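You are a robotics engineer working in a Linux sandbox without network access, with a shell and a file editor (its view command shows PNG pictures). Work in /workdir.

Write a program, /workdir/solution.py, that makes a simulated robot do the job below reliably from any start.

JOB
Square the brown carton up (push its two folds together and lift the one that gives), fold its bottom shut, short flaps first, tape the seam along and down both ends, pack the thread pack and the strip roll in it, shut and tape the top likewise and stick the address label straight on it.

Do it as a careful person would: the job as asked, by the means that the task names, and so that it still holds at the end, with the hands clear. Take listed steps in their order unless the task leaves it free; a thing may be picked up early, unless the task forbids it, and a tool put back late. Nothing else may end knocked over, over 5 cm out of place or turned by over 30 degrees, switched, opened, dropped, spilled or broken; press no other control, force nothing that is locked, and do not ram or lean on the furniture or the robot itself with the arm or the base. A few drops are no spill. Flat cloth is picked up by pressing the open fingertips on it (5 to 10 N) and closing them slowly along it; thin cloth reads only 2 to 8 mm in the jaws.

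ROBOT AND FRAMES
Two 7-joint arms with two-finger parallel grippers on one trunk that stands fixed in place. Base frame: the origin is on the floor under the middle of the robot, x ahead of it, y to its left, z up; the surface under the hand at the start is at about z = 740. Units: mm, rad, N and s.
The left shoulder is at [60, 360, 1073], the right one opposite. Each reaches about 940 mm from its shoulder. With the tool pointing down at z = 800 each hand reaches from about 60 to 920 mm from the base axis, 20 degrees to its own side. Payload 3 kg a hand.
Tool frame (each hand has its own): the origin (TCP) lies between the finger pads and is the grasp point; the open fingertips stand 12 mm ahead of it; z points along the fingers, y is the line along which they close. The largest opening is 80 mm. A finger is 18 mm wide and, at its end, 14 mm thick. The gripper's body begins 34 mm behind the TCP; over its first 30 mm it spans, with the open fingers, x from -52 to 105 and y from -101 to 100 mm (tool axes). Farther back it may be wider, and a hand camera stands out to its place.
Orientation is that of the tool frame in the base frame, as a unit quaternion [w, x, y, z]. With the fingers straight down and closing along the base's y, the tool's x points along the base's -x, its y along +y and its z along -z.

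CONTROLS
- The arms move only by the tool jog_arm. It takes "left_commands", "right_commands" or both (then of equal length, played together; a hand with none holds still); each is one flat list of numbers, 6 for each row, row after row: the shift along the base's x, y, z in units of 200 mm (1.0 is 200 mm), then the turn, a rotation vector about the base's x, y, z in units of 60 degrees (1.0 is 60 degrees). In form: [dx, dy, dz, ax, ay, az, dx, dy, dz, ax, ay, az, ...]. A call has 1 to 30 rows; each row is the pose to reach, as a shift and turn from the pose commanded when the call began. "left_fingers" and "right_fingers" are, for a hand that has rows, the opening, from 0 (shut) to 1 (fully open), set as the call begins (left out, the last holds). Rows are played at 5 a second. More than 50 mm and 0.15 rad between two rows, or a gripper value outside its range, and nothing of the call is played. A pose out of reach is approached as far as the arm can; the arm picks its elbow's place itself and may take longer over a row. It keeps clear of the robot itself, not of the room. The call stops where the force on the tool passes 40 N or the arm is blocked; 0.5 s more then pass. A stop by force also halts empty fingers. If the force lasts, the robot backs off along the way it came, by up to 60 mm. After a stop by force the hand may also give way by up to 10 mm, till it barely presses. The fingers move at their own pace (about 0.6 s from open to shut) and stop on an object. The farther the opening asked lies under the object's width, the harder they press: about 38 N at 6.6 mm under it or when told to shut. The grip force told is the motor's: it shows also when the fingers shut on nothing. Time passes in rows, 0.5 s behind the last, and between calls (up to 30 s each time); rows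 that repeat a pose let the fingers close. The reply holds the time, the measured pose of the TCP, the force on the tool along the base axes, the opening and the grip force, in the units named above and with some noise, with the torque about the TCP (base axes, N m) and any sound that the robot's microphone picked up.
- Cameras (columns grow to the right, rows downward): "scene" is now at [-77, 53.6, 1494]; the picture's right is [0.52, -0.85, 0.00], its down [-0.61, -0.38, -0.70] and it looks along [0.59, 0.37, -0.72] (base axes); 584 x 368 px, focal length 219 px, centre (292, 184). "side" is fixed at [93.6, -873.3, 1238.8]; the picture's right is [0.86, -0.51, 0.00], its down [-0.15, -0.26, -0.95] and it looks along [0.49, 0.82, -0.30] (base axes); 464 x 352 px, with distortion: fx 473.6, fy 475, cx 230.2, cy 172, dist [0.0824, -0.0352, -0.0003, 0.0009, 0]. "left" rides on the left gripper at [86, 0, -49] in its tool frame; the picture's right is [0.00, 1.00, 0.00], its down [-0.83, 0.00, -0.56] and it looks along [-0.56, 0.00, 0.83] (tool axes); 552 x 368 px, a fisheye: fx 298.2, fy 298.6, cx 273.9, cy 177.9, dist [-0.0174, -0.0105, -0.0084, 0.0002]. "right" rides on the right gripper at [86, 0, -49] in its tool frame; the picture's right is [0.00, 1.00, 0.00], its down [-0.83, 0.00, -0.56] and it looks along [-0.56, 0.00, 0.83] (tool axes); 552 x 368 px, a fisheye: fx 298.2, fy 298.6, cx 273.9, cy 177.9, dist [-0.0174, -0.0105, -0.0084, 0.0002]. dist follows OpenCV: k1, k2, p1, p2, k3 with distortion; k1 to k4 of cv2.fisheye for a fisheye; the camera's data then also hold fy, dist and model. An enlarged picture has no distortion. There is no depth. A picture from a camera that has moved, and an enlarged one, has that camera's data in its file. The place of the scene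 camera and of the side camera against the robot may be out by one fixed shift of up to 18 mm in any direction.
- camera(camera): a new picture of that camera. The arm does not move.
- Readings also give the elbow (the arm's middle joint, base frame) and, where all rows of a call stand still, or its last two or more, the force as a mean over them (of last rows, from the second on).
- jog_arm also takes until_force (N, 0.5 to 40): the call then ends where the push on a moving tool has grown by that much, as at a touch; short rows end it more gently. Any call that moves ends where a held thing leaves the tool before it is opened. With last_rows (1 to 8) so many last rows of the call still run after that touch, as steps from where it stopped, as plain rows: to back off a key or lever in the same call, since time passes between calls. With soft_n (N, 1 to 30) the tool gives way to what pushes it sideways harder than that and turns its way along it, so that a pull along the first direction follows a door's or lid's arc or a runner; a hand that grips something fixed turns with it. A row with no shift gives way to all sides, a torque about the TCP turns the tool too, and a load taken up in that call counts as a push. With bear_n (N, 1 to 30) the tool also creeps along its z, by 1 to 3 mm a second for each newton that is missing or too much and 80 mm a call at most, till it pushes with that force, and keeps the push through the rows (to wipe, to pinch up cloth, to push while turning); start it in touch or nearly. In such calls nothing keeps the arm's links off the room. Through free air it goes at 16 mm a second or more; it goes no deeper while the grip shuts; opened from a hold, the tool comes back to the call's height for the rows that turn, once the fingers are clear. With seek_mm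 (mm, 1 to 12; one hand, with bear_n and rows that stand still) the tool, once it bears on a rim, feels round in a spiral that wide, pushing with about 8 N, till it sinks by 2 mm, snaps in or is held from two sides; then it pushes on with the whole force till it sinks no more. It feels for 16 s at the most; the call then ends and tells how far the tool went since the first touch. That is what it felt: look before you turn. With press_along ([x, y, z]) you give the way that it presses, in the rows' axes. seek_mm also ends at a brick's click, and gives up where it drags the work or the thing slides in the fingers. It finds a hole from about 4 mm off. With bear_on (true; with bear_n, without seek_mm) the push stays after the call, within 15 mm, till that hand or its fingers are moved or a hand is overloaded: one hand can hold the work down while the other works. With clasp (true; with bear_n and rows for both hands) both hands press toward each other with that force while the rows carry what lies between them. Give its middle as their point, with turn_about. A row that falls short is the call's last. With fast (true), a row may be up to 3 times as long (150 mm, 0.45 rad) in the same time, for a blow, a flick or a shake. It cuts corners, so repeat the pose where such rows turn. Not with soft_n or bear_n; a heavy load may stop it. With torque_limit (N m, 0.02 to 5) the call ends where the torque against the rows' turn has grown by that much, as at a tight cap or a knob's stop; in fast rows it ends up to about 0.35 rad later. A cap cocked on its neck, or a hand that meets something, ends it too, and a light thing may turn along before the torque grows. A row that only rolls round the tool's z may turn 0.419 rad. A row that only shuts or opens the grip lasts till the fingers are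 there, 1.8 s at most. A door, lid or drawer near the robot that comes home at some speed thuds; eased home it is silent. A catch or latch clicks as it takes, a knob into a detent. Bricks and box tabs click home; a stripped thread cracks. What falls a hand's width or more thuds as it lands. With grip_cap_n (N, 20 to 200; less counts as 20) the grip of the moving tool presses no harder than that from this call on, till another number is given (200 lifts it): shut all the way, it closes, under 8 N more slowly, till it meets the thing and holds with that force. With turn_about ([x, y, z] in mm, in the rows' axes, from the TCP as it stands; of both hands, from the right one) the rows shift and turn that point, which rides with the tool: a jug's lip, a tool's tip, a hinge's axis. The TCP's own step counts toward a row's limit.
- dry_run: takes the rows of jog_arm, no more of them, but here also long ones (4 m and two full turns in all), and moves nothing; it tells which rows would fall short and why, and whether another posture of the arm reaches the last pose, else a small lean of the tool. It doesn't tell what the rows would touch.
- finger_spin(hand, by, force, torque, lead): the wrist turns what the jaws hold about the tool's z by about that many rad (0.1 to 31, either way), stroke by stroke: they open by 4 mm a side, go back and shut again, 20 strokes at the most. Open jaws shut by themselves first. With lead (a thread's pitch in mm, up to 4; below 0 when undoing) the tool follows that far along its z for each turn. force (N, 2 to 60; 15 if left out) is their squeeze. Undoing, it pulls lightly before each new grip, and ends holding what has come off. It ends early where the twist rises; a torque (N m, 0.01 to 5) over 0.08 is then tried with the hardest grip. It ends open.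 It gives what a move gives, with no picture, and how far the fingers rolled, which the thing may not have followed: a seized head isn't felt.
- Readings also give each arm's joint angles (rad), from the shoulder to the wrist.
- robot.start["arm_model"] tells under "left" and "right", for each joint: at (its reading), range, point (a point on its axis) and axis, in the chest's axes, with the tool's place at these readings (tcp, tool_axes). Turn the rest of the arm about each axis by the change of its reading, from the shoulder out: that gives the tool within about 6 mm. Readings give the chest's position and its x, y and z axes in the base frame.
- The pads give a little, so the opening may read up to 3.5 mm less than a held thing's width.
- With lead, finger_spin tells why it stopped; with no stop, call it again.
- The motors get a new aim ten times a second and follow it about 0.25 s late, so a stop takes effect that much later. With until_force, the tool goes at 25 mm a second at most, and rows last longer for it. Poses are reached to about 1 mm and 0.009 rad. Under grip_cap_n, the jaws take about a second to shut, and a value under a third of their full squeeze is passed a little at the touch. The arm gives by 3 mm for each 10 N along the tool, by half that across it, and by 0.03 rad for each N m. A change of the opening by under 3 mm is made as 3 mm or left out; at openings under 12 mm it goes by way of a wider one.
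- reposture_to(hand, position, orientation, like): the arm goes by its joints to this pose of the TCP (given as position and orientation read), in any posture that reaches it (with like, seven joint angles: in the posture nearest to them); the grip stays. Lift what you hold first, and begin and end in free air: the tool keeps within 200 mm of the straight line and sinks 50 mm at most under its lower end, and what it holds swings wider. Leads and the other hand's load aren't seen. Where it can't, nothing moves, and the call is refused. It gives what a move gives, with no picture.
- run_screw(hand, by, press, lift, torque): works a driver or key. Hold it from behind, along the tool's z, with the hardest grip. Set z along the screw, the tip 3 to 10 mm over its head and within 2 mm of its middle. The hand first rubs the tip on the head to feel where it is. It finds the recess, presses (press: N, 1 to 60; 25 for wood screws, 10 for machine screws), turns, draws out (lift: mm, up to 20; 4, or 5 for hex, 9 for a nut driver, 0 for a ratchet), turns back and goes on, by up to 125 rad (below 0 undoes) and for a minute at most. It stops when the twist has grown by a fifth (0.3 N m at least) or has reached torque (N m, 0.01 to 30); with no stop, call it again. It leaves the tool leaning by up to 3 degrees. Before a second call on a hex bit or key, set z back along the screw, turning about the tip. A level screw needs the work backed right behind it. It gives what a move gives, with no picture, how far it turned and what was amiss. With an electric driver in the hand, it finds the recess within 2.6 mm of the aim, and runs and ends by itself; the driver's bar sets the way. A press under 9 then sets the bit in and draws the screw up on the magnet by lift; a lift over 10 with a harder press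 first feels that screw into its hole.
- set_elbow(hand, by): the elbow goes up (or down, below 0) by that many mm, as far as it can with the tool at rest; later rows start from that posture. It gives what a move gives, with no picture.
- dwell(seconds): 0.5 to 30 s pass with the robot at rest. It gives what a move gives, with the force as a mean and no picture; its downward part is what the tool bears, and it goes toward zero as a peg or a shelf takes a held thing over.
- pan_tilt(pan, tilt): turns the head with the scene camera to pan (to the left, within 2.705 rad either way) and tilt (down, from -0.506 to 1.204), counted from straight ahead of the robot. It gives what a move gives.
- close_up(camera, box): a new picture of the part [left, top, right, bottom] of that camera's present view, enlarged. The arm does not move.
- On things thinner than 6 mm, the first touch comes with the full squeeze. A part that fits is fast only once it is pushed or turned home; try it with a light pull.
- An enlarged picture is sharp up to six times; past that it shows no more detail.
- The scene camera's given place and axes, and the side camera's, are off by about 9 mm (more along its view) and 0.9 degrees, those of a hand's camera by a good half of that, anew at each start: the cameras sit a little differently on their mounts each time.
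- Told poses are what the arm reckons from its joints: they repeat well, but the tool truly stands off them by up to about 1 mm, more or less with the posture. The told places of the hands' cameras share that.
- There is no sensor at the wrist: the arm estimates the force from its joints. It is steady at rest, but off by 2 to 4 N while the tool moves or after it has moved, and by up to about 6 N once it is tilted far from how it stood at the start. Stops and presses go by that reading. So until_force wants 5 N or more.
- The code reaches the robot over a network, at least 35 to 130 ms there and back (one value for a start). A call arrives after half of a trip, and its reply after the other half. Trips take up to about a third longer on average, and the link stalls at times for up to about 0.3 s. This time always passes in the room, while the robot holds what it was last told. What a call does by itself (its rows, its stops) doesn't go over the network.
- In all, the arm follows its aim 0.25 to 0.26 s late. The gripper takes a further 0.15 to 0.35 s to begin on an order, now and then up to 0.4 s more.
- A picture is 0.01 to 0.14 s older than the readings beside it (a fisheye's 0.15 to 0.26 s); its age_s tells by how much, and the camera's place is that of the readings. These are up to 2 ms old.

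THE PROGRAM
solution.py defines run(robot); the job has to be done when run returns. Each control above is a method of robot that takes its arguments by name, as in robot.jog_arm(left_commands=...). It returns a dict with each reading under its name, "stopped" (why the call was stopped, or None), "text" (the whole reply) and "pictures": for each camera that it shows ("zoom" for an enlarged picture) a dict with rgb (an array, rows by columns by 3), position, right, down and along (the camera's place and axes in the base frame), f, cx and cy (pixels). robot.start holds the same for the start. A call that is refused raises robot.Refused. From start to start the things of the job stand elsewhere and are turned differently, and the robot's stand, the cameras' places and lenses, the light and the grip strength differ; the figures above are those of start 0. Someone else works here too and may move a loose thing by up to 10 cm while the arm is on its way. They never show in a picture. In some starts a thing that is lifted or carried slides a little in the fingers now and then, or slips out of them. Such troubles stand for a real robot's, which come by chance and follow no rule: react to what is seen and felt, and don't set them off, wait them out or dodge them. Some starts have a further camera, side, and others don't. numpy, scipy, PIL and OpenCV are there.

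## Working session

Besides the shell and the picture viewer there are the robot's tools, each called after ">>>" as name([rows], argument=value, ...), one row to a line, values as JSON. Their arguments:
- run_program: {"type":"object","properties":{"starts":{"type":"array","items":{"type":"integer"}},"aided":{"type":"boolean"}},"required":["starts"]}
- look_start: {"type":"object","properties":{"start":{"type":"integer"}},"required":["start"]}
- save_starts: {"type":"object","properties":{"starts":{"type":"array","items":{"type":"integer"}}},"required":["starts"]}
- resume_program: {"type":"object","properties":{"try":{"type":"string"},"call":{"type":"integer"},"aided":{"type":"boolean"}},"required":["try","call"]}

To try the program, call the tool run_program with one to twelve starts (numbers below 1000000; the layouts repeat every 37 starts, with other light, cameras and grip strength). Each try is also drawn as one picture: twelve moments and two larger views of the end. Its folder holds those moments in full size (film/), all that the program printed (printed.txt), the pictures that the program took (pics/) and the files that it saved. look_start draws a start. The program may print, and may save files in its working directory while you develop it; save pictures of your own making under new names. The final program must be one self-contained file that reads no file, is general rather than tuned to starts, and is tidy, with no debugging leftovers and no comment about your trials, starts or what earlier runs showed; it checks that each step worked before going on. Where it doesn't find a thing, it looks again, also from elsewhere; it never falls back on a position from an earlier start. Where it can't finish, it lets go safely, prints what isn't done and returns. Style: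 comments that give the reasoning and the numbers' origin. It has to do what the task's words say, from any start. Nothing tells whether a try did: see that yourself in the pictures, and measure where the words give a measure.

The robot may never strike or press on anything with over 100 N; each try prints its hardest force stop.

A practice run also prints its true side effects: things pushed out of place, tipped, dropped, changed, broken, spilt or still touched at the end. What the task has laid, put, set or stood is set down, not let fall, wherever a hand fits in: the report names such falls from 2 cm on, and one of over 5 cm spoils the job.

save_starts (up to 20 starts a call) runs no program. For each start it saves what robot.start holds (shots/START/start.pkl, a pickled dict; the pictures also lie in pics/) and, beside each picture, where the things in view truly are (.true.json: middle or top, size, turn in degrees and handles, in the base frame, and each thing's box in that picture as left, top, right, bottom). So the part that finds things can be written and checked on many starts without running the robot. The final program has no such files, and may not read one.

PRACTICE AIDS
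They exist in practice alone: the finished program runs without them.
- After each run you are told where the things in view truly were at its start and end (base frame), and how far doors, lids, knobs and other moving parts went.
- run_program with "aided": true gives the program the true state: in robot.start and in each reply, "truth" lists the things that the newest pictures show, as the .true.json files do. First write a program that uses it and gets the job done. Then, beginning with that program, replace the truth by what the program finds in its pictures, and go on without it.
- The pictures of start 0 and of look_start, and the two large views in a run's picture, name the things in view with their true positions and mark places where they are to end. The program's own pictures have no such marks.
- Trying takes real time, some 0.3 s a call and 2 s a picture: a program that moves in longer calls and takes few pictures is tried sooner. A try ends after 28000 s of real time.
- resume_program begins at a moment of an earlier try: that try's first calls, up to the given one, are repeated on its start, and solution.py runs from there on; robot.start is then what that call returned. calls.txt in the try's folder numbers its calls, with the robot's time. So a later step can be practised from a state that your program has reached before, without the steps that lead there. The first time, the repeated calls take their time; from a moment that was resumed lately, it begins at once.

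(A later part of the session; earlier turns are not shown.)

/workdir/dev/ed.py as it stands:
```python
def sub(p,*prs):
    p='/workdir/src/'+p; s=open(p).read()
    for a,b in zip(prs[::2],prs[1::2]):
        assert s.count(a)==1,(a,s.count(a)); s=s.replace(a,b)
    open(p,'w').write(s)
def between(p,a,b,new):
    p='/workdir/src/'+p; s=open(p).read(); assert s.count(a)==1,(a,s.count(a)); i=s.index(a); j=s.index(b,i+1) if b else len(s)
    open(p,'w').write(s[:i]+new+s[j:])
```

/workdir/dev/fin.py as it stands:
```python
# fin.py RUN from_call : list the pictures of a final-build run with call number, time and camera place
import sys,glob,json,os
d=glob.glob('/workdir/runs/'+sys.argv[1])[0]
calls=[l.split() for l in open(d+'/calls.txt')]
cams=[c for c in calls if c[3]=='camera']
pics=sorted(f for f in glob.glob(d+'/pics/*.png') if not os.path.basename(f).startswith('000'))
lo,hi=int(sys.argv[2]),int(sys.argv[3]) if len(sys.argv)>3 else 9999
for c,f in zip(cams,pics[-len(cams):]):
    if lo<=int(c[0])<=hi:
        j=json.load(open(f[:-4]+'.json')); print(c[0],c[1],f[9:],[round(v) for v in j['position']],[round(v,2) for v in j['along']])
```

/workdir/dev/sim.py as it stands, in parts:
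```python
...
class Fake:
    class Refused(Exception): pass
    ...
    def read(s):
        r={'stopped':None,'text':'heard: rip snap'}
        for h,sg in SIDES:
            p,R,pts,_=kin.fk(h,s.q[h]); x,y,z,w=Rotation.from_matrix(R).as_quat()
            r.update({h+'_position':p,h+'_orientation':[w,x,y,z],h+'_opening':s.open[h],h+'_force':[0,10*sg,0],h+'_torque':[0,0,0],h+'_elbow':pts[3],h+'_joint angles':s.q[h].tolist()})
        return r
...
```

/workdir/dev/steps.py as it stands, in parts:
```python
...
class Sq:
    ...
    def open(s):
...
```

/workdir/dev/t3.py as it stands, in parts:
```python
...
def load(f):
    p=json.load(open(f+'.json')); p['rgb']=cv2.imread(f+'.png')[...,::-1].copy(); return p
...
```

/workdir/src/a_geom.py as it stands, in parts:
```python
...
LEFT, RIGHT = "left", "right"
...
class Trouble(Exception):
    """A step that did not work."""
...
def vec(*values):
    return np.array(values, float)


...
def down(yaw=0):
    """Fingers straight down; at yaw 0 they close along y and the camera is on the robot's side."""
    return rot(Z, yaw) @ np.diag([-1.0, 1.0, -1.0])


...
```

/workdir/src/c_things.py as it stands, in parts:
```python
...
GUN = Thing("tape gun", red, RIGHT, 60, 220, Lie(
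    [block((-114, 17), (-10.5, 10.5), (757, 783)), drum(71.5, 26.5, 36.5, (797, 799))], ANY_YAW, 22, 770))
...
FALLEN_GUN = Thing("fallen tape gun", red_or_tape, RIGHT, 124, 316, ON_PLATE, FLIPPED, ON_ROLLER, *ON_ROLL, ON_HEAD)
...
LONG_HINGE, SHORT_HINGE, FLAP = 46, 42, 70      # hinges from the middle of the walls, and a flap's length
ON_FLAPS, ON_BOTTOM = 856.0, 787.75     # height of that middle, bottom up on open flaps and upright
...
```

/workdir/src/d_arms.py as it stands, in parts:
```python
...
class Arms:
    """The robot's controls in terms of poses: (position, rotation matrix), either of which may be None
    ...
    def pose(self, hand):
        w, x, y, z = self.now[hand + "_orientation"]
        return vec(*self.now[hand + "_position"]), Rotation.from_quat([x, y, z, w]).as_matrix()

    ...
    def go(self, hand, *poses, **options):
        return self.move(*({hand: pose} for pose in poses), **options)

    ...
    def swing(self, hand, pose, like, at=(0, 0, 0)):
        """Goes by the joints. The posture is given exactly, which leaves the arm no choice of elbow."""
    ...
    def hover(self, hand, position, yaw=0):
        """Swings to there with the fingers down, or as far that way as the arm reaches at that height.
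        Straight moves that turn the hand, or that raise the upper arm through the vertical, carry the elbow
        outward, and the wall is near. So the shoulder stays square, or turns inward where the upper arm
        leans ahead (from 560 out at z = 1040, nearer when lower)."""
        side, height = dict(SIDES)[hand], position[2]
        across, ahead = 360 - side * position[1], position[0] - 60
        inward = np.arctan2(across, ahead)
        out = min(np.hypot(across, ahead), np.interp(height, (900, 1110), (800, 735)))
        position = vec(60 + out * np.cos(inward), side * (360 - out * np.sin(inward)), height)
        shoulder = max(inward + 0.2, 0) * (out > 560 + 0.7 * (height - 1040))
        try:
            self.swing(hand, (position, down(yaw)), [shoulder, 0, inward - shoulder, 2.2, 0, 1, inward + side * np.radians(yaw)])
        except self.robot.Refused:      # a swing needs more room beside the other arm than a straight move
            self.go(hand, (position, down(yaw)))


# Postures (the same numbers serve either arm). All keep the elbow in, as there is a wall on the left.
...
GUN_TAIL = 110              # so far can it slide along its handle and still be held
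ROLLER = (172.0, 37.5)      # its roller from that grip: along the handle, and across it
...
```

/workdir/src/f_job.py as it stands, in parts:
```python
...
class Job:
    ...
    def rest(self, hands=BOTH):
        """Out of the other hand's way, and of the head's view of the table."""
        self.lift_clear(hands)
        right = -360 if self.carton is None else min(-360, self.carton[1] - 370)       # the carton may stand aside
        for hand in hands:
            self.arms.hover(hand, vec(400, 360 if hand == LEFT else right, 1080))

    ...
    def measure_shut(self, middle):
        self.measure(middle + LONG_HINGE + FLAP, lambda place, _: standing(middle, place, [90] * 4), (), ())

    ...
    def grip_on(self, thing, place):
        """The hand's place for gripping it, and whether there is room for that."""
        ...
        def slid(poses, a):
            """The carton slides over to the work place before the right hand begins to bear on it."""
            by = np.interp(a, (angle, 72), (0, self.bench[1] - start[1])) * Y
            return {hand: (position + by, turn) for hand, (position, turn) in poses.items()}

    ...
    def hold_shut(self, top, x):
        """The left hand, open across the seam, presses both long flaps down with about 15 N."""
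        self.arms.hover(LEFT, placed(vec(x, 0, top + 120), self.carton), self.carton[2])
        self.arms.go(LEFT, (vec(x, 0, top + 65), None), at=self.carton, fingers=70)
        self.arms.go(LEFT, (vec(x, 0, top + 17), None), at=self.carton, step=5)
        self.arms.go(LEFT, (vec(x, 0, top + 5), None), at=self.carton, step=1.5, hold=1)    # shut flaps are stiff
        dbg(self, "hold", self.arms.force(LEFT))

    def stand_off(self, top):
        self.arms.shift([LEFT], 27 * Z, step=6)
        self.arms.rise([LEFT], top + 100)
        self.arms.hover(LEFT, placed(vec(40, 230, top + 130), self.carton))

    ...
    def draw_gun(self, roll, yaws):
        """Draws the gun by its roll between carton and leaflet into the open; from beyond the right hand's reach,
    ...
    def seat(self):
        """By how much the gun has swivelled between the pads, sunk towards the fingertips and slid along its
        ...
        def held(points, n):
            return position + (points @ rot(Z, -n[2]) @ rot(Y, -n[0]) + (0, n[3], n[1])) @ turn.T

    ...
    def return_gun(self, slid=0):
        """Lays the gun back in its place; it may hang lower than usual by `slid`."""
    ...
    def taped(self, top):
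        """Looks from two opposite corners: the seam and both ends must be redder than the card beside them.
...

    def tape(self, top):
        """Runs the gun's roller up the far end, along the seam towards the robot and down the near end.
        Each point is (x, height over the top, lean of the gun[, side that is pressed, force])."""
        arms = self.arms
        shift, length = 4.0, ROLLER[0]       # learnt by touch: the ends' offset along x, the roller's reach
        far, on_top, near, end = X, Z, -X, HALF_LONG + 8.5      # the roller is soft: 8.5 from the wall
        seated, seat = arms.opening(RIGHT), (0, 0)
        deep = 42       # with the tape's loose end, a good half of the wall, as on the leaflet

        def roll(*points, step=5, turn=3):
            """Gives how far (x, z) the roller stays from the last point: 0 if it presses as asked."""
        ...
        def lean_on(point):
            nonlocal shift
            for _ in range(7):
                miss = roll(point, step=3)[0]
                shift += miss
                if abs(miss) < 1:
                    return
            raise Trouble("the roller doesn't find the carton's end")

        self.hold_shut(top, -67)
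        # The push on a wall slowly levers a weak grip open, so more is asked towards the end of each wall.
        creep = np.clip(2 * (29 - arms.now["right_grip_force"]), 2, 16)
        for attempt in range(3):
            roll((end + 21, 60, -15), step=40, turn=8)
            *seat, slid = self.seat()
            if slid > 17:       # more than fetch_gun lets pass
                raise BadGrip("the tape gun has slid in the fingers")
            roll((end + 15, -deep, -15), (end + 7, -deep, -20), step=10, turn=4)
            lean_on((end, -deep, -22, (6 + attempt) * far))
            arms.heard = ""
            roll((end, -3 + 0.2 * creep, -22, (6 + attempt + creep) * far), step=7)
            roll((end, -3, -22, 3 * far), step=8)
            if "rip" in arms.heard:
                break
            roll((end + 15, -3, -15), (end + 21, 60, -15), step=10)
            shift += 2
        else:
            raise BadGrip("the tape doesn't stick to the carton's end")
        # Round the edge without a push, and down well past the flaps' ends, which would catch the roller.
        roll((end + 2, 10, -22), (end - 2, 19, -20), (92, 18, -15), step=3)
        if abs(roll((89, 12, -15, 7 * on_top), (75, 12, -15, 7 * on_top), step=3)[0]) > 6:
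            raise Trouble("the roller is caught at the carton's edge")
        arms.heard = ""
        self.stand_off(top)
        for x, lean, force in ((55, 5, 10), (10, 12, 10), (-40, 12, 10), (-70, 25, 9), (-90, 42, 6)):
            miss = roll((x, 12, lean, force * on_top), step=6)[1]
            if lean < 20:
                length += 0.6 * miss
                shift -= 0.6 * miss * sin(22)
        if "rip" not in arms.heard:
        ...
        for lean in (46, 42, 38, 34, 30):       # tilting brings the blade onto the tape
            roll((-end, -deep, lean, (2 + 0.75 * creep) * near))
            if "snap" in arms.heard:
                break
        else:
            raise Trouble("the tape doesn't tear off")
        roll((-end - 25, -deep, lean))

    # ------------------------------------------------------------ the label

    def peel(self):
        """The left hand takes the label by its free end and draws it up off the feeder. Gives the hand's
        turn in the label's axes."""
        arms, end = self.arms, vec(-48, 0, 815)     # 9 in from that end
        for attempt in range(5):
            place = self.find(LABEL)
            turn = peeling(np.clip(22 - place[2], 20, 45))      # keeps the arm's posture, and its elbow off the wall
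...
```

View /workdir/dev/m.png

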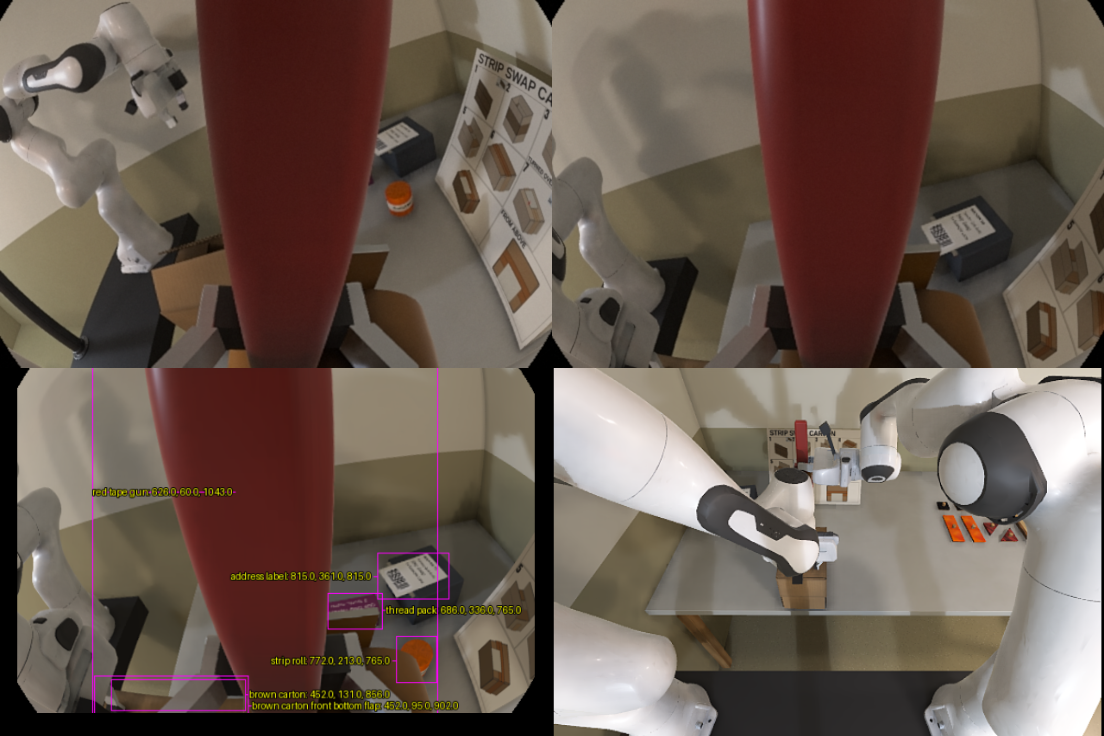

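```bash
cd /workdir && grep -n "WRIST" src/*.py; python3 - <<'E'
import json,pickle
for l in open('/workdir/runs/127_start3013/log.jsonl'):
    l=json.loads(l)
    if 348<=l['n']<=360 and 'right_joint angles' in l['r']:
        print(l['n'], l['name'], l['r']['right_joint angles'], l['args'].get('like'))
print(pickle.load(open('/workdir/shots/0/start.pkl','rb'))['arm_model']['right']['range'])
E
sed -n 195,304p src/f_job.py
```

```text
src/f_job.py:6:WRIST = {LEFT: (-185, 95), RIGHT: (-110, 200)}      # the yaws that each hand can take, fingers down
src/f_job.py:233:        yaws = [yaw for yaw in place[2] + np.arange(-360, 361, 180) if WRIST[LEFT][0] < yaw < WRIST[LEFT][1]]
src/f_job.py:826:                              for yaw, aside, opening in ways if WRIST[hand][0] < yaw < WRIST[hand][1]),
348 reposture_to [0.082, -0.134, -0.148, 2.124, -0.017, 1.148, -1.623] [0.002389916913894258, -0.13154744252988282, -0.06951978626253254, 2.1192910575224584, -0.009891903829364957, 1.1536495363752903, -1.6332243497215704]
349 jog_arm [0.082, -0.133, -0.148, 2.121, -0.017, 1.152, -1.63] None
350 dwell [0.082, -0.133, -0.148, 2.121, -0.017, 1.152, -1.63] None
352 reposture_to [0.166, 0.288, 0.096, 1.988, -0.035, 0.867, -3.644] [0.3045496251834928, 0.287049262455096, -0.05048200618345965, 1.9887542280295165, 0.018866838287707677, 0.8663159718810481, -3.64774]
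353 jog_arm [0.166, 0.288, 0.096, 1.988, -0.035, 0.867, -3.646] None
354 jog_arm [-0.021, 0.703, 0.262, 1.967, -0.347, 0.517, -3.442] None
355 jog_arm [-0.021, 0.703, 0.264, 1.965, -0.349, 0.517, -3.444] None
356 jog_arm [-0.588, 0.147, 0.775, 2.248, -0.148, 0.791, -3.643] None
357 jog_arm [-1.815, 0.513, 2.147, 2.374, -0.478, 1.114, -3.307] None
358 jog_arm [-1.302, 1.29, 1.969, 2.29, -1.091, 1.665, -3.641] None
359 jog_arm [-1.354, 1.721, 1.951, 2.374, -1.196, 1.592, -3.641] None
360 jog_arm [-1.356, 1.721, 1.95, 2.375, -1.196, 1.592, -3.641] None
[[-2.86234, 2.86234], [-1.72788, 1.72788], [-2.86234, 2.86234], [0.10472, 3.03687], [-2.86234, 2.86234], [-0.57596, 3.12414], [-3.64774, 2.07694]]
                return numbers[3:]
        raise Trouble("the carton doesn't look as it should")

    def measure_flaps(self, middle, short, long, hidden=False):
        """The angles of the two short and the two long flaps on top, which should be about as given."""
        return self.measure(middle + LONG_HINGE + FLAP, lambda place, flaps: standing(middle, place, flaps),
                            (short, short, long, long), (1, 1, 15, 15) if hidden else (15,) * 4)

    def measure_shut(self, middle):
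        self.measure(middle + LONG_HINGE + FLAP, lambda place, _: standing(middle, place, [90] * 4), (), ())

    # ------------------------------------------------------------ picking and placing

    def room(self, thing):
        """Each cell's distance from what is in the way of the fingers, and of the hand's body; negative inside it."""
        low = footprint(FEEDER, [self.where[LABEL]]) if LABEL in self.where else footprint([], [])
        for other in GOODS:
            if other is not thing and other in self.where:
                low |= self.outline_of(other)
        high = CELLS[..., 1] > self.wall
        if self.carton is not None:
            high |= footprint([FLAPS_PLAN], [self.carton])
        return [distance(mask) - distance(~mask) for mask in (low, high)]

    def roomiest(self, thing, spots, opening):
        """Of these places (x, y, yaw) for the left hand, the one with most room, and whether it fits there."""
        def gaps(spot):
            return [min(room[footprint(part, [spot])].min(), enough) for room, part, enough in parts]

        parts = list(zip(self.room(thing), hand_solids(opening), (12, 20)))
        best = max(spots, key=lambda spot: sum(gaps(spot)) - abs(spot[2] + 15) / 40)
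        return best, min(gaps(best)) > 0

    def grip_on(self, thing, place):
        """The hand's place for gripping it, and whether there is room for that."""
        lie = self.lie[thing]
        if thing is GUN:
            return (*placed(GUN_GRIP * X, place)[:2], place[2]), True
        yaws = [yaw for yaw in place[2] + np.arange(-360, 361, 180) if WRIST[LEFT][0] < yaw < WRIST[LEFT][1]]
        # The pack is gripped 15 off its middle, so that it reaches under the far short flap.
        return self.roomiest(thing, [(*placed(-15 * (thing is PACK) * X, (*place[:2], yaw))[:2], yaw)
                                     for yaw in (yaws if len(lie.yaws) > 1 else LEFT_YAWS)], lie.width + PLAY)

    def make_room(self, thing):
        """Slides the open carton aside, if that gives the hand more room over the thing. Its body needs 115."""
        if self.carton is None:
            return False
        taken = footprint(GUN_BODY, [self.where[GUN]]) | footprint(FEEDER, [self.where[LABEL]])
        for goods in GOODS:
            if goods in self.where:
                taken |= self.outline_of(goods) & (distance(footprint([CARTON_PLAN], [self.carton])) > 12)
        away = np.linalg.norm(CELLS - self.where[thing][:2], axis=2)

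        def merit(place):
            return min(away[footprint([FLAPS_PLAN], [place])].min(), 115) - np.linalg.norm(place - self.carton) / 20

        # A little towards the robot, to pass what lies behind it; the hand that measures it needs 275 on its left.
        places = [vec(self.bench[0] - 15, y, 0) for y in np.arange(-180, self.wall - 275, 20)]
        best = max((p for p in places if not (footprint([CARTON_PLAN], along([self.carton, p])) & taken).any()),
                   key=merit, default=self.carton)
        dbg(self, "ROOM", self.where[thing], self.carton, best, merit(self.carton), merit(best))
        if merit(best) < merit(self.carton) + 10:
            return False
        self.slide_open(best)
        return True

    def draw_out(self, thing, place):
        """It has been moved too near something else, so the shut fingers press on it with 7 N and draw it away."""
        arms, solids, room = self.arms, self.lie[thing].solids, np.minimum(*self.room(thing))
        goal = max((place + 40 * vec(cos(a), sin(a), 0) for a in range(0, 360, 30)),
                   key=lambda p: room[footprint(solids, [p])].min() * (1 + 3 * self.grip_on(thing, p)[1]))
        (x, y, yaw), _ = self.roomiest(thing, [(*place[:2], yaw) for yaw in LEFT_YAWS], 0)
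        height = max(s[:, 2].max() for s in solids) + 9.5
        arms.hover(LEFT, vec(x, y, height + 180), yaw)
        arms.go(LEFT, (vec(x, y, height + 25), None), fingers=0)
        arms.go(LEFT, (vec(x, y, height), None), (vec(*goal[:2], height), None), step=5)
        self.where[thing] = goal

    def take(self, thing):
        """Picks it up and holds it just over the table. It may be moved while the hand is on its way, so
        the hand looks again just over it, and the jaws must read the right width."""
        arms, hand = self.arms, thing.hand
        for attempt in range(TRIES):
            if thing is GUN and GUN in self.fallen:
                self.right_gun()
            place = self.find(thing)
            (x, y, yaw), fits = self.grip_on(thing, place)
            if not fits and attempt < 4:
                dbg(self, "DRAW", thing.name, place)
                if not self.make_room(thing):
                    self.draw_out(thing, place)
                continue
            position, width = vec(x, y, self.lie[thing].grip), self.lie[thing].width
            arms.hover(hand, position + 190 * Z, yaw)
            arms.go(hand, (position + 55 * Z, None), fingers=width + PLAY)
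            if not self.still_at(thing, place, 6 + attempt / 2):
                continue
            if arms.go(hand, (position, None), step=8, until_force=10):
                continue
            # The goods are light and soft; the gun needs all the grip there is.
            if abs(arms.grip(hand, 0, grip_cap_n=200 if thing is GUN else 20) - width) < 3:
                self.held[hand] = thing
                if thing is not GUN or GUN not in self.home:
                    self.home[thing] = place, position, yaw
                lifting = gun_lifting(vec(x, y, yaw)) if thing is GUN else [(position + 25 * Z, None)]
                if self.carry(hand, *lifting, step=12, turn=4):
                    return place, position, yaw
            arms.grip(hand, 80)
        raise Trouble(f"the {thing.name} can't be picked up")
```

```bash
cd /workdir && python3 - <<'E'
exec(open('dev/ed.py').read())
sub('d_arms.py','''        try:
            self.swing(hand, (position, down(yaw)), [shoulder, 0, inward - shoulder, 2.2, 0, 1, inward + side * np.radians(yaw)])
        except self.robot.Refused:      # a swing needs more room beside the other arm than a straight move
            self.go(hand, (position, down(yaw)))
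''','''        wrist = inward + side * np.radians(yaw)
        try:
            self.swing(hand, (position, down(yaw)), [shoulder, 0, inward - shoulder, 2.2, 0, 1, wrist])
        except self.robot.Refused:      # a swing needs more room beside the other arm than a straight move
            twist = side * np.degrees(wrist - self.now[hand + "_joint angles"][6])
            rests = (2 / 3, 1 / 3, 0) if abs(twist) > 150 else (0,)     # the short way round may meet the wrist's stop
            self.go(hand, *((position, down(yaw - rest * twist)) for rest in rests))
''')
sub('f_job.py','''            raise Trouble("the roller doesn't find the carton's end")

''','''            raise Trouble("the roller doesn't find the carton's end")

        def reseat():
            """Allows for how the gun sits in the fingers now, and gives how far it has slid."""
            nonlocal seat, length
            *seat, slid = self.seat()
            length = ROLLER[0] + max(slid - 3, 0)       # the picture is good to 3
            return slid

''','''            *seat, slid = self.seat()
            if slid > 17:       # more than fetch_gun lets pass
''','''            if reseat() > 17:       # more than fetch_gun lets pass
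''','''        roll((end + 2, 10, -22), (end - 2, 19, -20), (92, 18, -15), step=3)
        if abs(roll((89, 12, -15, 7 * on_top), (75, 12, -15, 7 * on_top), step=3)[0]) > 6:
''','''        for attempt in range(1, 4):
            roll((end + 2, 10, -22), step=3)
            if all(roll((x, 18.5, lean), step=3)[0] < 4 for x, lean in ((110, -20), (104, -18), (98, -17), (92, -15))):
                break
            roll((end + 10, 15, -20), step=3)       # it hangs too low: the gun may have slid
            if reseat() == GUN_TAIL:
                raise Trouble("the tape gun has slid too far to go on")
            length += 2 * attempt
        if roll((89, 12, -15, 7 * on_top), (75, 12, -15, 7 * on_top), step=3)[0] > 6:
''')
E
cat dev/drops.py | head -30; cat dev/exp_fallen.py | head -30; grep -n "def steps" -A22 src/f_job.py
```

```text
def drop_at(job, arms, kind, middle):
    top = middle + LONG_HINGE + 1.75; end = HALF_LONG + 8.5
    if kind == 'ready': pass
    elif kind == 'rise1': job.carry(RIGHT, GUN_RISING[-1], step=30)
    elif kind == 'rise0': job.carry(RIGHT, *GUN_RISING[:1:-1], step=30)
    elif kind == 'far': job.carry(RIGHT, gun_pose(vec(end + 25, 0, top + 60), -15), at=job.carton)
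    elif kind == 'far2': job.carry(RIGHT, gun_pose(vec(end + 25, -110, top + 70), -20), at=job.carton)
    elif kind == 'farlow': job.carry(RIGHT, gun_pose(vec(end + 25, 0, top + 60), -15), gun_pose(vec(end + 19, 0, top - 42), -15), at=job.carton)
    elif kind == 'back': job.carry(RIGHT, gun_pose(vec(50, -150, 985), -5), at=job.bench)
    elif kind == 'back2': job.carry(RIGHT, gun_pose(vec(70, -200, 983), -15), at=job.bench)
    if RIGHT in job.held:
        arms.go(RIGHT, (None, None), fingers=60, hold=4)
        del job.held[RIGHT]; job.fallen.add(GUN); job.where[GUN] = vec(*arms.pose(RIGHT)[0][:2], 0)
    print("DROP", kind, "@", DEV["n"], "t=%.0f" % arms.now["clock"])

def drops(job, arms, kinds, middle):
    job.middle = middle
    job.rest(); job.fetch_gun()
    for kind in kinds:
        drop_at(job, arms, kind, middle)
        job.rest(); job.fetch_gun()
        print("RECOVERED", kind)
    job.return_gun()
_wrap("draw_gun", lambda job, r, roll, *a: print("  #%d DRAW" % DEV["n"], roll, job.arms.force(RIGHT)))
_wrap("flip_gun", lambda job, r, *a: print("  #%d FLIP" % DEV["n"]))
_wrap("topple_gun", lambda job, r, *a: print("  #%d TOPPLE" % DEV["n"]))
_wrap("tip", lambda job, r, *a, **k: k.get("by") == 0 and print("  #%d REALIGN" % DEV["n"]))
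def exp(job, arms):
    job.carton = job.bench.copy(); job.middle = ON_FLAPS
    place = job.where[GUN]; (x, y, yaw), _ = job.grip_on(GUN, place); job.home[GUN] = place, vec(x, y, 770), yaw
    job.fallen.add(GUN); job.where[GUN] = vec(*arms.pose(RIGHT)[0][:2], 0)
    job.seal(ON_FLAPS)
33:    def steps(self):
34-        return [("draw the flat carton to the work place", self.lay_out),
35-                ("square the carton up", self.square_up),
36-                ("stand it bottom up", self.stand_up),
37-                ("fold the bottom's short flaps", self.fold_bottom_ends),
38-                ("fold the bottom's long flaps", self.fold_bottom_sides),
39-                ("tape the bottom", lambda: self.seal(ON_FLAPS)),
40-                ("turn the carton upright", self.turn_over),
41-                ("spread the top's long flaps", self.spread),
42-                ("pack the thread pack", lambda: self.pack(PACK)),
43-                ("pack the strip roll", lambda: self.pack(ROLL)),
44-                ("fold the top shut", self.fold_top),
45-                ("tape the top", lambda: self.seal(ON_BOTTOM)),
46-                ("stick the label on", self.label)]
47-
48-    # ------------------------------------------------------------ finding things
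49-
50-    def view(self, name):
51-        self.arms.call("dwell", seconds=0.5)        # a picture may be 0.26 s old
52-        picture = self.arms.call("camera", camera=name)["pictures"][name]
53-        return View(picture, self.cameras[name], self.arms.opening(name) if name in BOTH else None)
54-
55-    def lift_clear(self, hands):
```

```bash
cd /workdir && sed -n '486,506p' runs/126_start3013/calls.txt | cut -c1-160; python3 dev/fin.py 126_start3013 480 | head; sed -n '376,386p' runs/126_start3008/calls.txt | cut -c1-120; python3 dev/fin.py 126_start3008 370 | head -4;  sed -n '490,498p' runs/126_start3019/calls.txt | cut -c1-120; python3 dev/fin.py 126_start3019 485 | head -5
```

```text
486 919.1 s camera
487 921.9 s jog_arm
488 923.9 s jog_arm
489 927.7 s jog_arm
490 931.9 s jog_arm
491 936.0 s jog_arm
492 938.0 s reposture_to
493 939.1 s dwell
494 939.2 s camera
495 941.2 s reposture_to
496 942.6 s jog_arm
497 945.2 s jog_arm
498 947.6 s jog_arm
499 948.7 s dwell
500 948.7 s camera
501 950.9 s jog_arm
502 954.3 s jog_arm
503 955.5 s jog_arm
504 957.1 s jog_arm
505 958.0 s jog_arm
506 959.0 s jog_arm
482 915.1 runs/126_start3013/pics/536_right.png [483, -361, 1068] [0.55, 0.1, -0.83]
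486 919.1 runs/126_start3013/pics/540_right.png [551, -348, 874] [0.55, 0.1, -0.83]
494 939.2 runs/126_start3013/pics/549_right.png [693, -238, 1199] [-0.24, 0.82, -0.51]
500 948.7 runs/126_start3013/pics/555_right.png [693, -239, 1199] [-0.24, 0.82, -0.51]
514 969.0 runs/126_start3013/pics/569_right.png [708, 16, 1135] [-0.16, 0.82, -0.54]
522 981.7 runs/126_start3013/pics/577_right.png [709, 14, 1135] [-0.15, 0.83, -0.53]
376 730.4 s camera
377 731.5 s dwell
378 731.6 s camera
379 734.4 s reposture_to
380 736.8 s reposture_to
381 739.1 s jog_arm
382 740.2 s dwell
383 740.4 s camera
384 745.8 s reposture_to
385 748.1 s jog_arm
386 749.2 s dwell
376 730.4 runs/126_start3008/pics/425_left.png [451, 263, 1252] [0.01, -0.56, -0.83]
378 731.6 runs/126_start3008/pics/427_right.png [451, -137, 1252] [0.0, 0.56, -0.83]
383 740.4 runs/126_start3008/pics/432_right.png [657, -401, 1159] [0.0, 0.56, -0.83]
387 749.3 runs/126_start3008/pics/437_right.png [724, -363, 1159] [0.0, 0.57, -0.82]
490 928.5 s camera
491 931.2 s reposture_to
492 933.3 s reposture_to
493 934.9 s jog_arm
494 935.9 s dwell
495 936.0 s camera
496 941.1 s reposture_to
497 942.7 s jog_arm
498 943.8 s dwell
488 927.4 runs/126_start3019/pics/540_left.png [454, 256, 1252] [0.0, -0.56, -0.83]
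490 928.5 runs/126_start3019/pics/543_right.png [454, -144, 1251] [0.0, 0.56, -0.83]
495 936.0 runs/126_start3019/pics/548_right.png [672, -153, 1160] [-0.0, 0.56, -0.83]
499 943.9 runs/126_start3019/pics/552_right.png [760, -224, 1159] [-0.0, 0.56, -0.83]
507 958.0 runs/126_start3019/pics/560_right.png [762, -228, 1159] [0.0, 0.56, -0.83]
```

```bash
cd /workdir && for d in runs/11[0-7]* runs/12[1-5]*; do echo $d $(stat -c %y $d/printed.txt | cut -c12-19) $(wc -l < $d/calls.txt) $(head -1 $d/calls.txt | cut -c1-60); done; for d in runs/126* runs/127*; do echo $d $(stat -c %y $d/printed.txt | cut -c12-19); done
```

```text
runs/110_start33 20:52:31 282 1 1.2 s pan_tilt
runs/111_start3 21:08:00 448 1 1.3 s pan_tilt
runs/112_start24 21:18:47 312 1 1.3 s pan_tilt
runs/113_start33 21:25:06 277 1 1.2 s pan_tilt
runs/114_start24 21:27:26 343 1 1.3 s pan_tilt
runs/115_start33 21:37:15 415 1 1.2 s pan_tilt
runs/116_start24 21:44:11 439 1 1.3 s pan_tilt
runs/117_start24 22:05:17 464 1 1.3 s pan_tilt
runs/121_start1023 01:30:50 482 1 1.3 s pan_tilt
runs/122_start2011 01:41:04 499 1 1.2 s pan_tilt
runs/123_start1023 01:49:58 796 1 1.3 s pan_tilt
runs/124_start2011 01:56:22 710 1 1.2 s pan_tilt
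runs/125_start2011 02:05:39 768 1 1.2 s pan_tilt
runs/126_start2997 02:25:31
runs/126_start3008 02:22:34
runs/126_start3012 02:28:29
runs/126_start3013 02:23:07
runs/126_start3016 02:26:04
runs/126_start3019 02:23:44
runs/126_start3020 02:29:46
runs/126_start3025 02:27:22
runs/126_start3027 02:26:44
runs/126_start3029 02:25:33
runs/126_start3031 02:25:35
runs/126_start3033 02:25:46
runs/127_start3008 02:51:34
runs/127_start3013 02:52:23
runs/127_start3019 02:50:36
```

```bash
cd /workdir && cat > dev/exp_edge.py <<'E'
def exp(job, arms):
    job.carton = vec(450.6, 59.9, 0.4); job.middle = ON_FLAPS; top = ON_FLAPS + LONG_HINGE + 1.75
    place = job.where[GUN]; (x, y, yaw), _ = job.grip_on(GUN, place); job.home[GUN] = place, vec(x, y, 770), yaw
    job.held[RIGHT] = GUN
    job.tape2(top)
    job.stand_off(top); job.rest([LEFT]); job.return_gun(); job.measure_shut(ON_FLAPS); print("TAPED", job.taped(top))
    job.rest()
    arms.hover(RIGHT, vec(585, -264, 1000), 220)
    old = Arms.swing
    def refuse(*a, **k): raise arms.robot.Refused("test")
    Arms.swing = refuse
    arms.hover(RIGHT, vec(500, -250, 1060), -90); print("JOINTS", arms.now["right_joint angles"], arms.now["right_elbow"])
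    Arms.swing = old
    job.where[FALLEN_GUN] = vec(800, 0, 0)
    job.draw_gun(vec(790, 17, 846), vec(100, -80, 280)); print("DRAWN", arms.pose(RIGHT)[0])
    job.rest()
E
python3 - <<'E'
import re
s=open('/workdir/src/f_job.py').read()
t=s[s.index('    def tape(self, top):'):s.index('    # ------------------------------------------------------------ the label')]
a=t.index('        self.hold_shut(top, -67)'); b=t.index('        # Round the edge')
t=t[:a]+'        creep, shift, seat, seated = 2, 0.3, (-0.6, 0.3), 22.1\n'+t[b:]
t=t.replace('def tape(','def tape2(')
open('/tmp/body.py','w').write('class _T:\n'+t+'\nJob.tape2=_T.tape2\n'+open('/workdir/dev/exp_edge.py').read())
E
python3 dev/multi.py 5 127_start3019:297 < /tmp/body.py
```

```text
(no output)
```

>>> resume_program(try="127_start3019", call=297)

```text
start 3019: the program ran to its end; ended at 583 s after 17 calls; force stops 0; side effects: swap gun is still touched; picture: runs/128_start3019/film.png
truly, at the start (base frame, mm): brown carton middle [723.0, 24.0, 742.0], turned -90.0 degrees; thread pack middle [601.0, 247.0, 765.0], turned 115.0 degrees; brown carton inside top [683.0, 24.0, 813.0], turned -90.0 degrees; strip roll middle [772.0, 213.0, 765.0], turned 8.0 degrees; address label middle [815.0, 361.0, 815.0], turned -81.0 degrees; brown carton right bottom flap middle [645.0, -146.0, 744.0], turned to -0.0 degrees (shut 90.0, open 0.0); brown carton back bottom flap middle [641.0, -116.0, 751.0], turned to 0.0 degrees (shut 90.0, open 0.0); red tape gun middle [684.0, -318.0, 769.0], turned 12.0 degrees; brown carton right wall middle [722.0, -146.0, 744.0], turned to 2.0 degrees (shut 90.0, open 0.0); brown carton back wall middle [722.0, -116.0, 751.0], turned to 178.0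 degrees (shut 90.0, open 0.0); brown carton back top flap middle [803.0, -116.0, 751.0], turned to 0.0 degrees (shut 90.0, open 0.0); brown carton front bottom flap middle [641.0, 24.0, 742.0], turned to 0.0 degrees (shut 90.0, open 0.0); brown carton left bottom flap middle [645.0, 54.0, 748.0], turned to 0.0 degrees (shut 90.0, open 0.0); brown carton left wall middle [723.0, 54.0, 748.0], turned to 2.0 degrees (shut 90.0, open 0.0); brown carton front top flap middle [804.0, 24.0, 742.0], turned to 0.0 degrees (shut 90.0, open 0.0); brown carton left top flap middle [800.0, 54.0, 748.0], turned to 0.0 degrees (shut 90.0, open 0.0)
truly, at the end (base frame, mm): brown carton middle [452.0, 132.0, 856.0], turned -180.0 degrees; thread pack middle [686.0, 336.0, 765.0], turned 180.0 degrees; brown carton inside top [452.0, 60.0, 896.0], turned -180.0 degrees; strip roll middle [772.0, 213.0, 765.0], turned 8.0 degrees; address label middle [815.0, 361.0, 815.0], turned -81.0 degrees; red tape gun middle [546.0, 62.0, 1058.0], turned 11.0 degrees; brown carton left bottom flap middle [517.0, 60.0, 895.0], turned to 95.7 degrees (shut 90.0, open 0.0); brown carton front bottom flap middle [452.0, 96.0, 902.0], turned to 90.7 degrees (shut 90.0, open 0.0); brown carton back bottom flap middle [450.0, 24.0, 902.0], turned to 90.8 degrees (shut 90.0, open 0.0); brown carton left wall middle [553.0, 60.0, 856.0], turned to 89.0 degrees (shut 90.0, open 0.0); brown carton right bottom flap middle [384.0, 59.0, 893.0], turned to 97.9 degrees (shut 90.0, open 0.0); brown carton back wall middle [450.0, -12.0, 856.0], turned to 91.0 degrees (shut 90.0, open 0.0); brown carton right wall middle [349.0, 60.0, 856.0], turned to 89.0 degrees (shut 90.0, open 0.0); brown carton front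 top flap middle [452.0, 131.0, 775.0], turned to 0.8 degrees (shut 90.0, open 0.0); brown carton left top flap middle [553.0, 60.0, 779.0], turned to 0.0 degrees (shut 90.0, open 0.0); brown carton back top flap middle [450.0, -12.0, 775.0], turned to 0.1 degrees (shut 90.0, open 0.0)
truly, parts that move: brown carton right bottom flap turns from 90 (shut) to 0 (open) degrees: -0 at the start, -0 to 161 on the way, 97.9 at the end; brown carton back bottom flap turns from 90 (shut) to 0 (open) degrees: 0 at the start, -0.1 to 90.8 on the way, 90.8 at the end; brown carton right wall turns from 90 (shut) to 0 (open) degrees: 2 at the start, 2 to 134.4 on the way, 89 at the end; brown carton back wall turns from 90 (shut) to 0 (open) degrees: 178 at the start, 45.6 to 178 on the way, 91 at the end; brown carton back top flap turns from 90 (shut) to 0 (open) degrees: 0 at the start, -0.4 to 1 on the way, 0.1 at the end; brown carton front bottom flap turns from 90 (shut) to 0 (open) degrees: 0 at the start, 0 to 90.7 on the way, 90.7 at the end; brown carton left bottom flap turns from 90 (shut) to 0 (open) degrees: 0 at the start, 0 to 170.5 on the way, 95.7 at the end; brown carton left wall turns from 90 (shut) to 0 (open) degrees: 2 at the start, 2 to 134.4 on the way, 89 at the end
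                                                                                                                                                                                                                                                                                                                                                                                                                                                                                                                                                                                                                                                                                                                                                                                                                                                                                                                                                                                                                                                                                                                                                                                                                                                                                                                                                                                                                                                                                                                                                                                                                                                                                                                                                                                                                                                                                                                                                                                                                                                                                                                                                                                                                                                                                                                                                                                                                                                                                                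                                                                                                END
```

```bash
cd /workdir; grep -v '^ *$' runs/128*/printed.txt | sed 's/np.float64//' | cut -c1-200
```

```text
  #298 roll (114.0, 10, -22) [ 1.4  0.3 -1.9] shift 0.3 L 172.0 [ 2.4 -1.7 -1.7] -0.43 21.8 1 
  #299 roll (110, 18.5, -20) [-1.1  0.3 -0.5] shift 0.3 L 172.0 [ 1.5 -0.3 -2.6] -0.15 22.1 1 
  #300 roll (104, 18.5, -18) [1.7 1.1 1.5] shift 0.3 L 172.0 [ 5.  -0.4  2. ] -0.41 22.1 2 
  #301 roll (98, 18.5, -17) [6.7 0.8 1.7] shift 0.3 L 172.0 [ 7.8 -0.1  2.9] -0.89 22.1 2 
  #302 roll (122.0, 15, -20) [-0.3 -0.7 -0.3] shift 0.3 L 172.0 [ 1.9 -0.5 -2.1] -0.05 22.1 2 
  #304 seat [-0.7 -0.1 -0.2  2.3] 0.98 slid 0 
  #305 roll (114.0, 10, -22) [ 0.2 -0.6 -0.4] shift 0.3 L 174.0 [-0.1 -3.1 -1.3] -0.08 22.1 2 
  #306 roll (110, 18.5, -20) [-0.8 -0.2  0.7] shift 0.3 L 174.0 [ 1.8 -0.6 -3.7] -0.09 22.1 2 
  #307 roll (104, 18.5, -18) [0.  0.4 0.7] shift 0.3 L 174.0 [ 2.5 -2.2 -2. ] -0.26 22.1 2 
  #308 roll (98, 18.5, -17) [-2.5 -0.1  3.8] shift 0.3 L 174.0 [2.2 0.5 5.7] 0.34 22.1 2 
  #309 roll (92, 18.5, -15) [-2.5 -0.4  3.3] shift 0.3 L 174.0 [ 3.5 -1.1  3.8] 0.28 22.1 2 
  #310 roll (75, 12, -15) [-4.7  1.   6.9] shift 0.3 L 174.0 [ 3.1 -0.3 12.7] 1.0 22.6 3 
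  #314 roll (55, 12, 5) [-7.   1.8  7. ] shift 0.3 L 174.0 [ 2.2 -1.6 18.5] 0.47 22.9 2 
Traceback (most recent call last):
  File "solution.py", line 1899, in run
    try: exp(job, job.arms); print('EXP OK')
         ~~~^^^^^^^^^^^^^^^
  File "solution.py", line 2040, in exp
    job.tape2(top)
    ~~~~~~~~~^^^^^
  File "solution.py", line 2011, in tape2
    miss = roll((x, 12, lean, force * on_top), step=6)[1]
           ~~~~^^^^^^^^^^^^^^^^^^^^^^^^^^^^^^^^^^^^^^^
  File "solution.py", line 1977, in roll
    raise Trouble("the tape gun is caught on the carton")
<run_path>.Trouble: the tape gun is caught on the carton
FAILED the tape gun is caught on the carton @ 314
                                                                                                                                                                                                        
```

```bash
cd /workdir && ls runs/128_start3019/pics runs/128_start3019/film; python3 - <<'E'
import cv2, numpy as np,glob
a=cv2.imread('runs/127_start3019/pics/334_right.png'); b=cv2.imread(sorted(glob.glob('runs/128_start3019/pics/*right.png'))[-1])
top=np.hstack([cv2.resize(x[200:,130:450],None,fx=2,fy=2) for x in (a,b)])
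f=cv2.imread('runs/128_start3019/film.png')[600:1000]
cv2.imwrite('dev/m.png',np.vstack([np.clip(top*1.5,0,255).astype('uint8'),f]))
E
```

```text
runs/128_start3019/film:
00_0s.png
01_22s.png
02_46s.png
03_78s.png
04_102s.png
05_129s.png
06_162s.png
07_204s.png
08_256s.png
09_393s.png
10_494s.png
11_583s.png

runs/128_start3019/pics:
349_right.json
349_right.png
```

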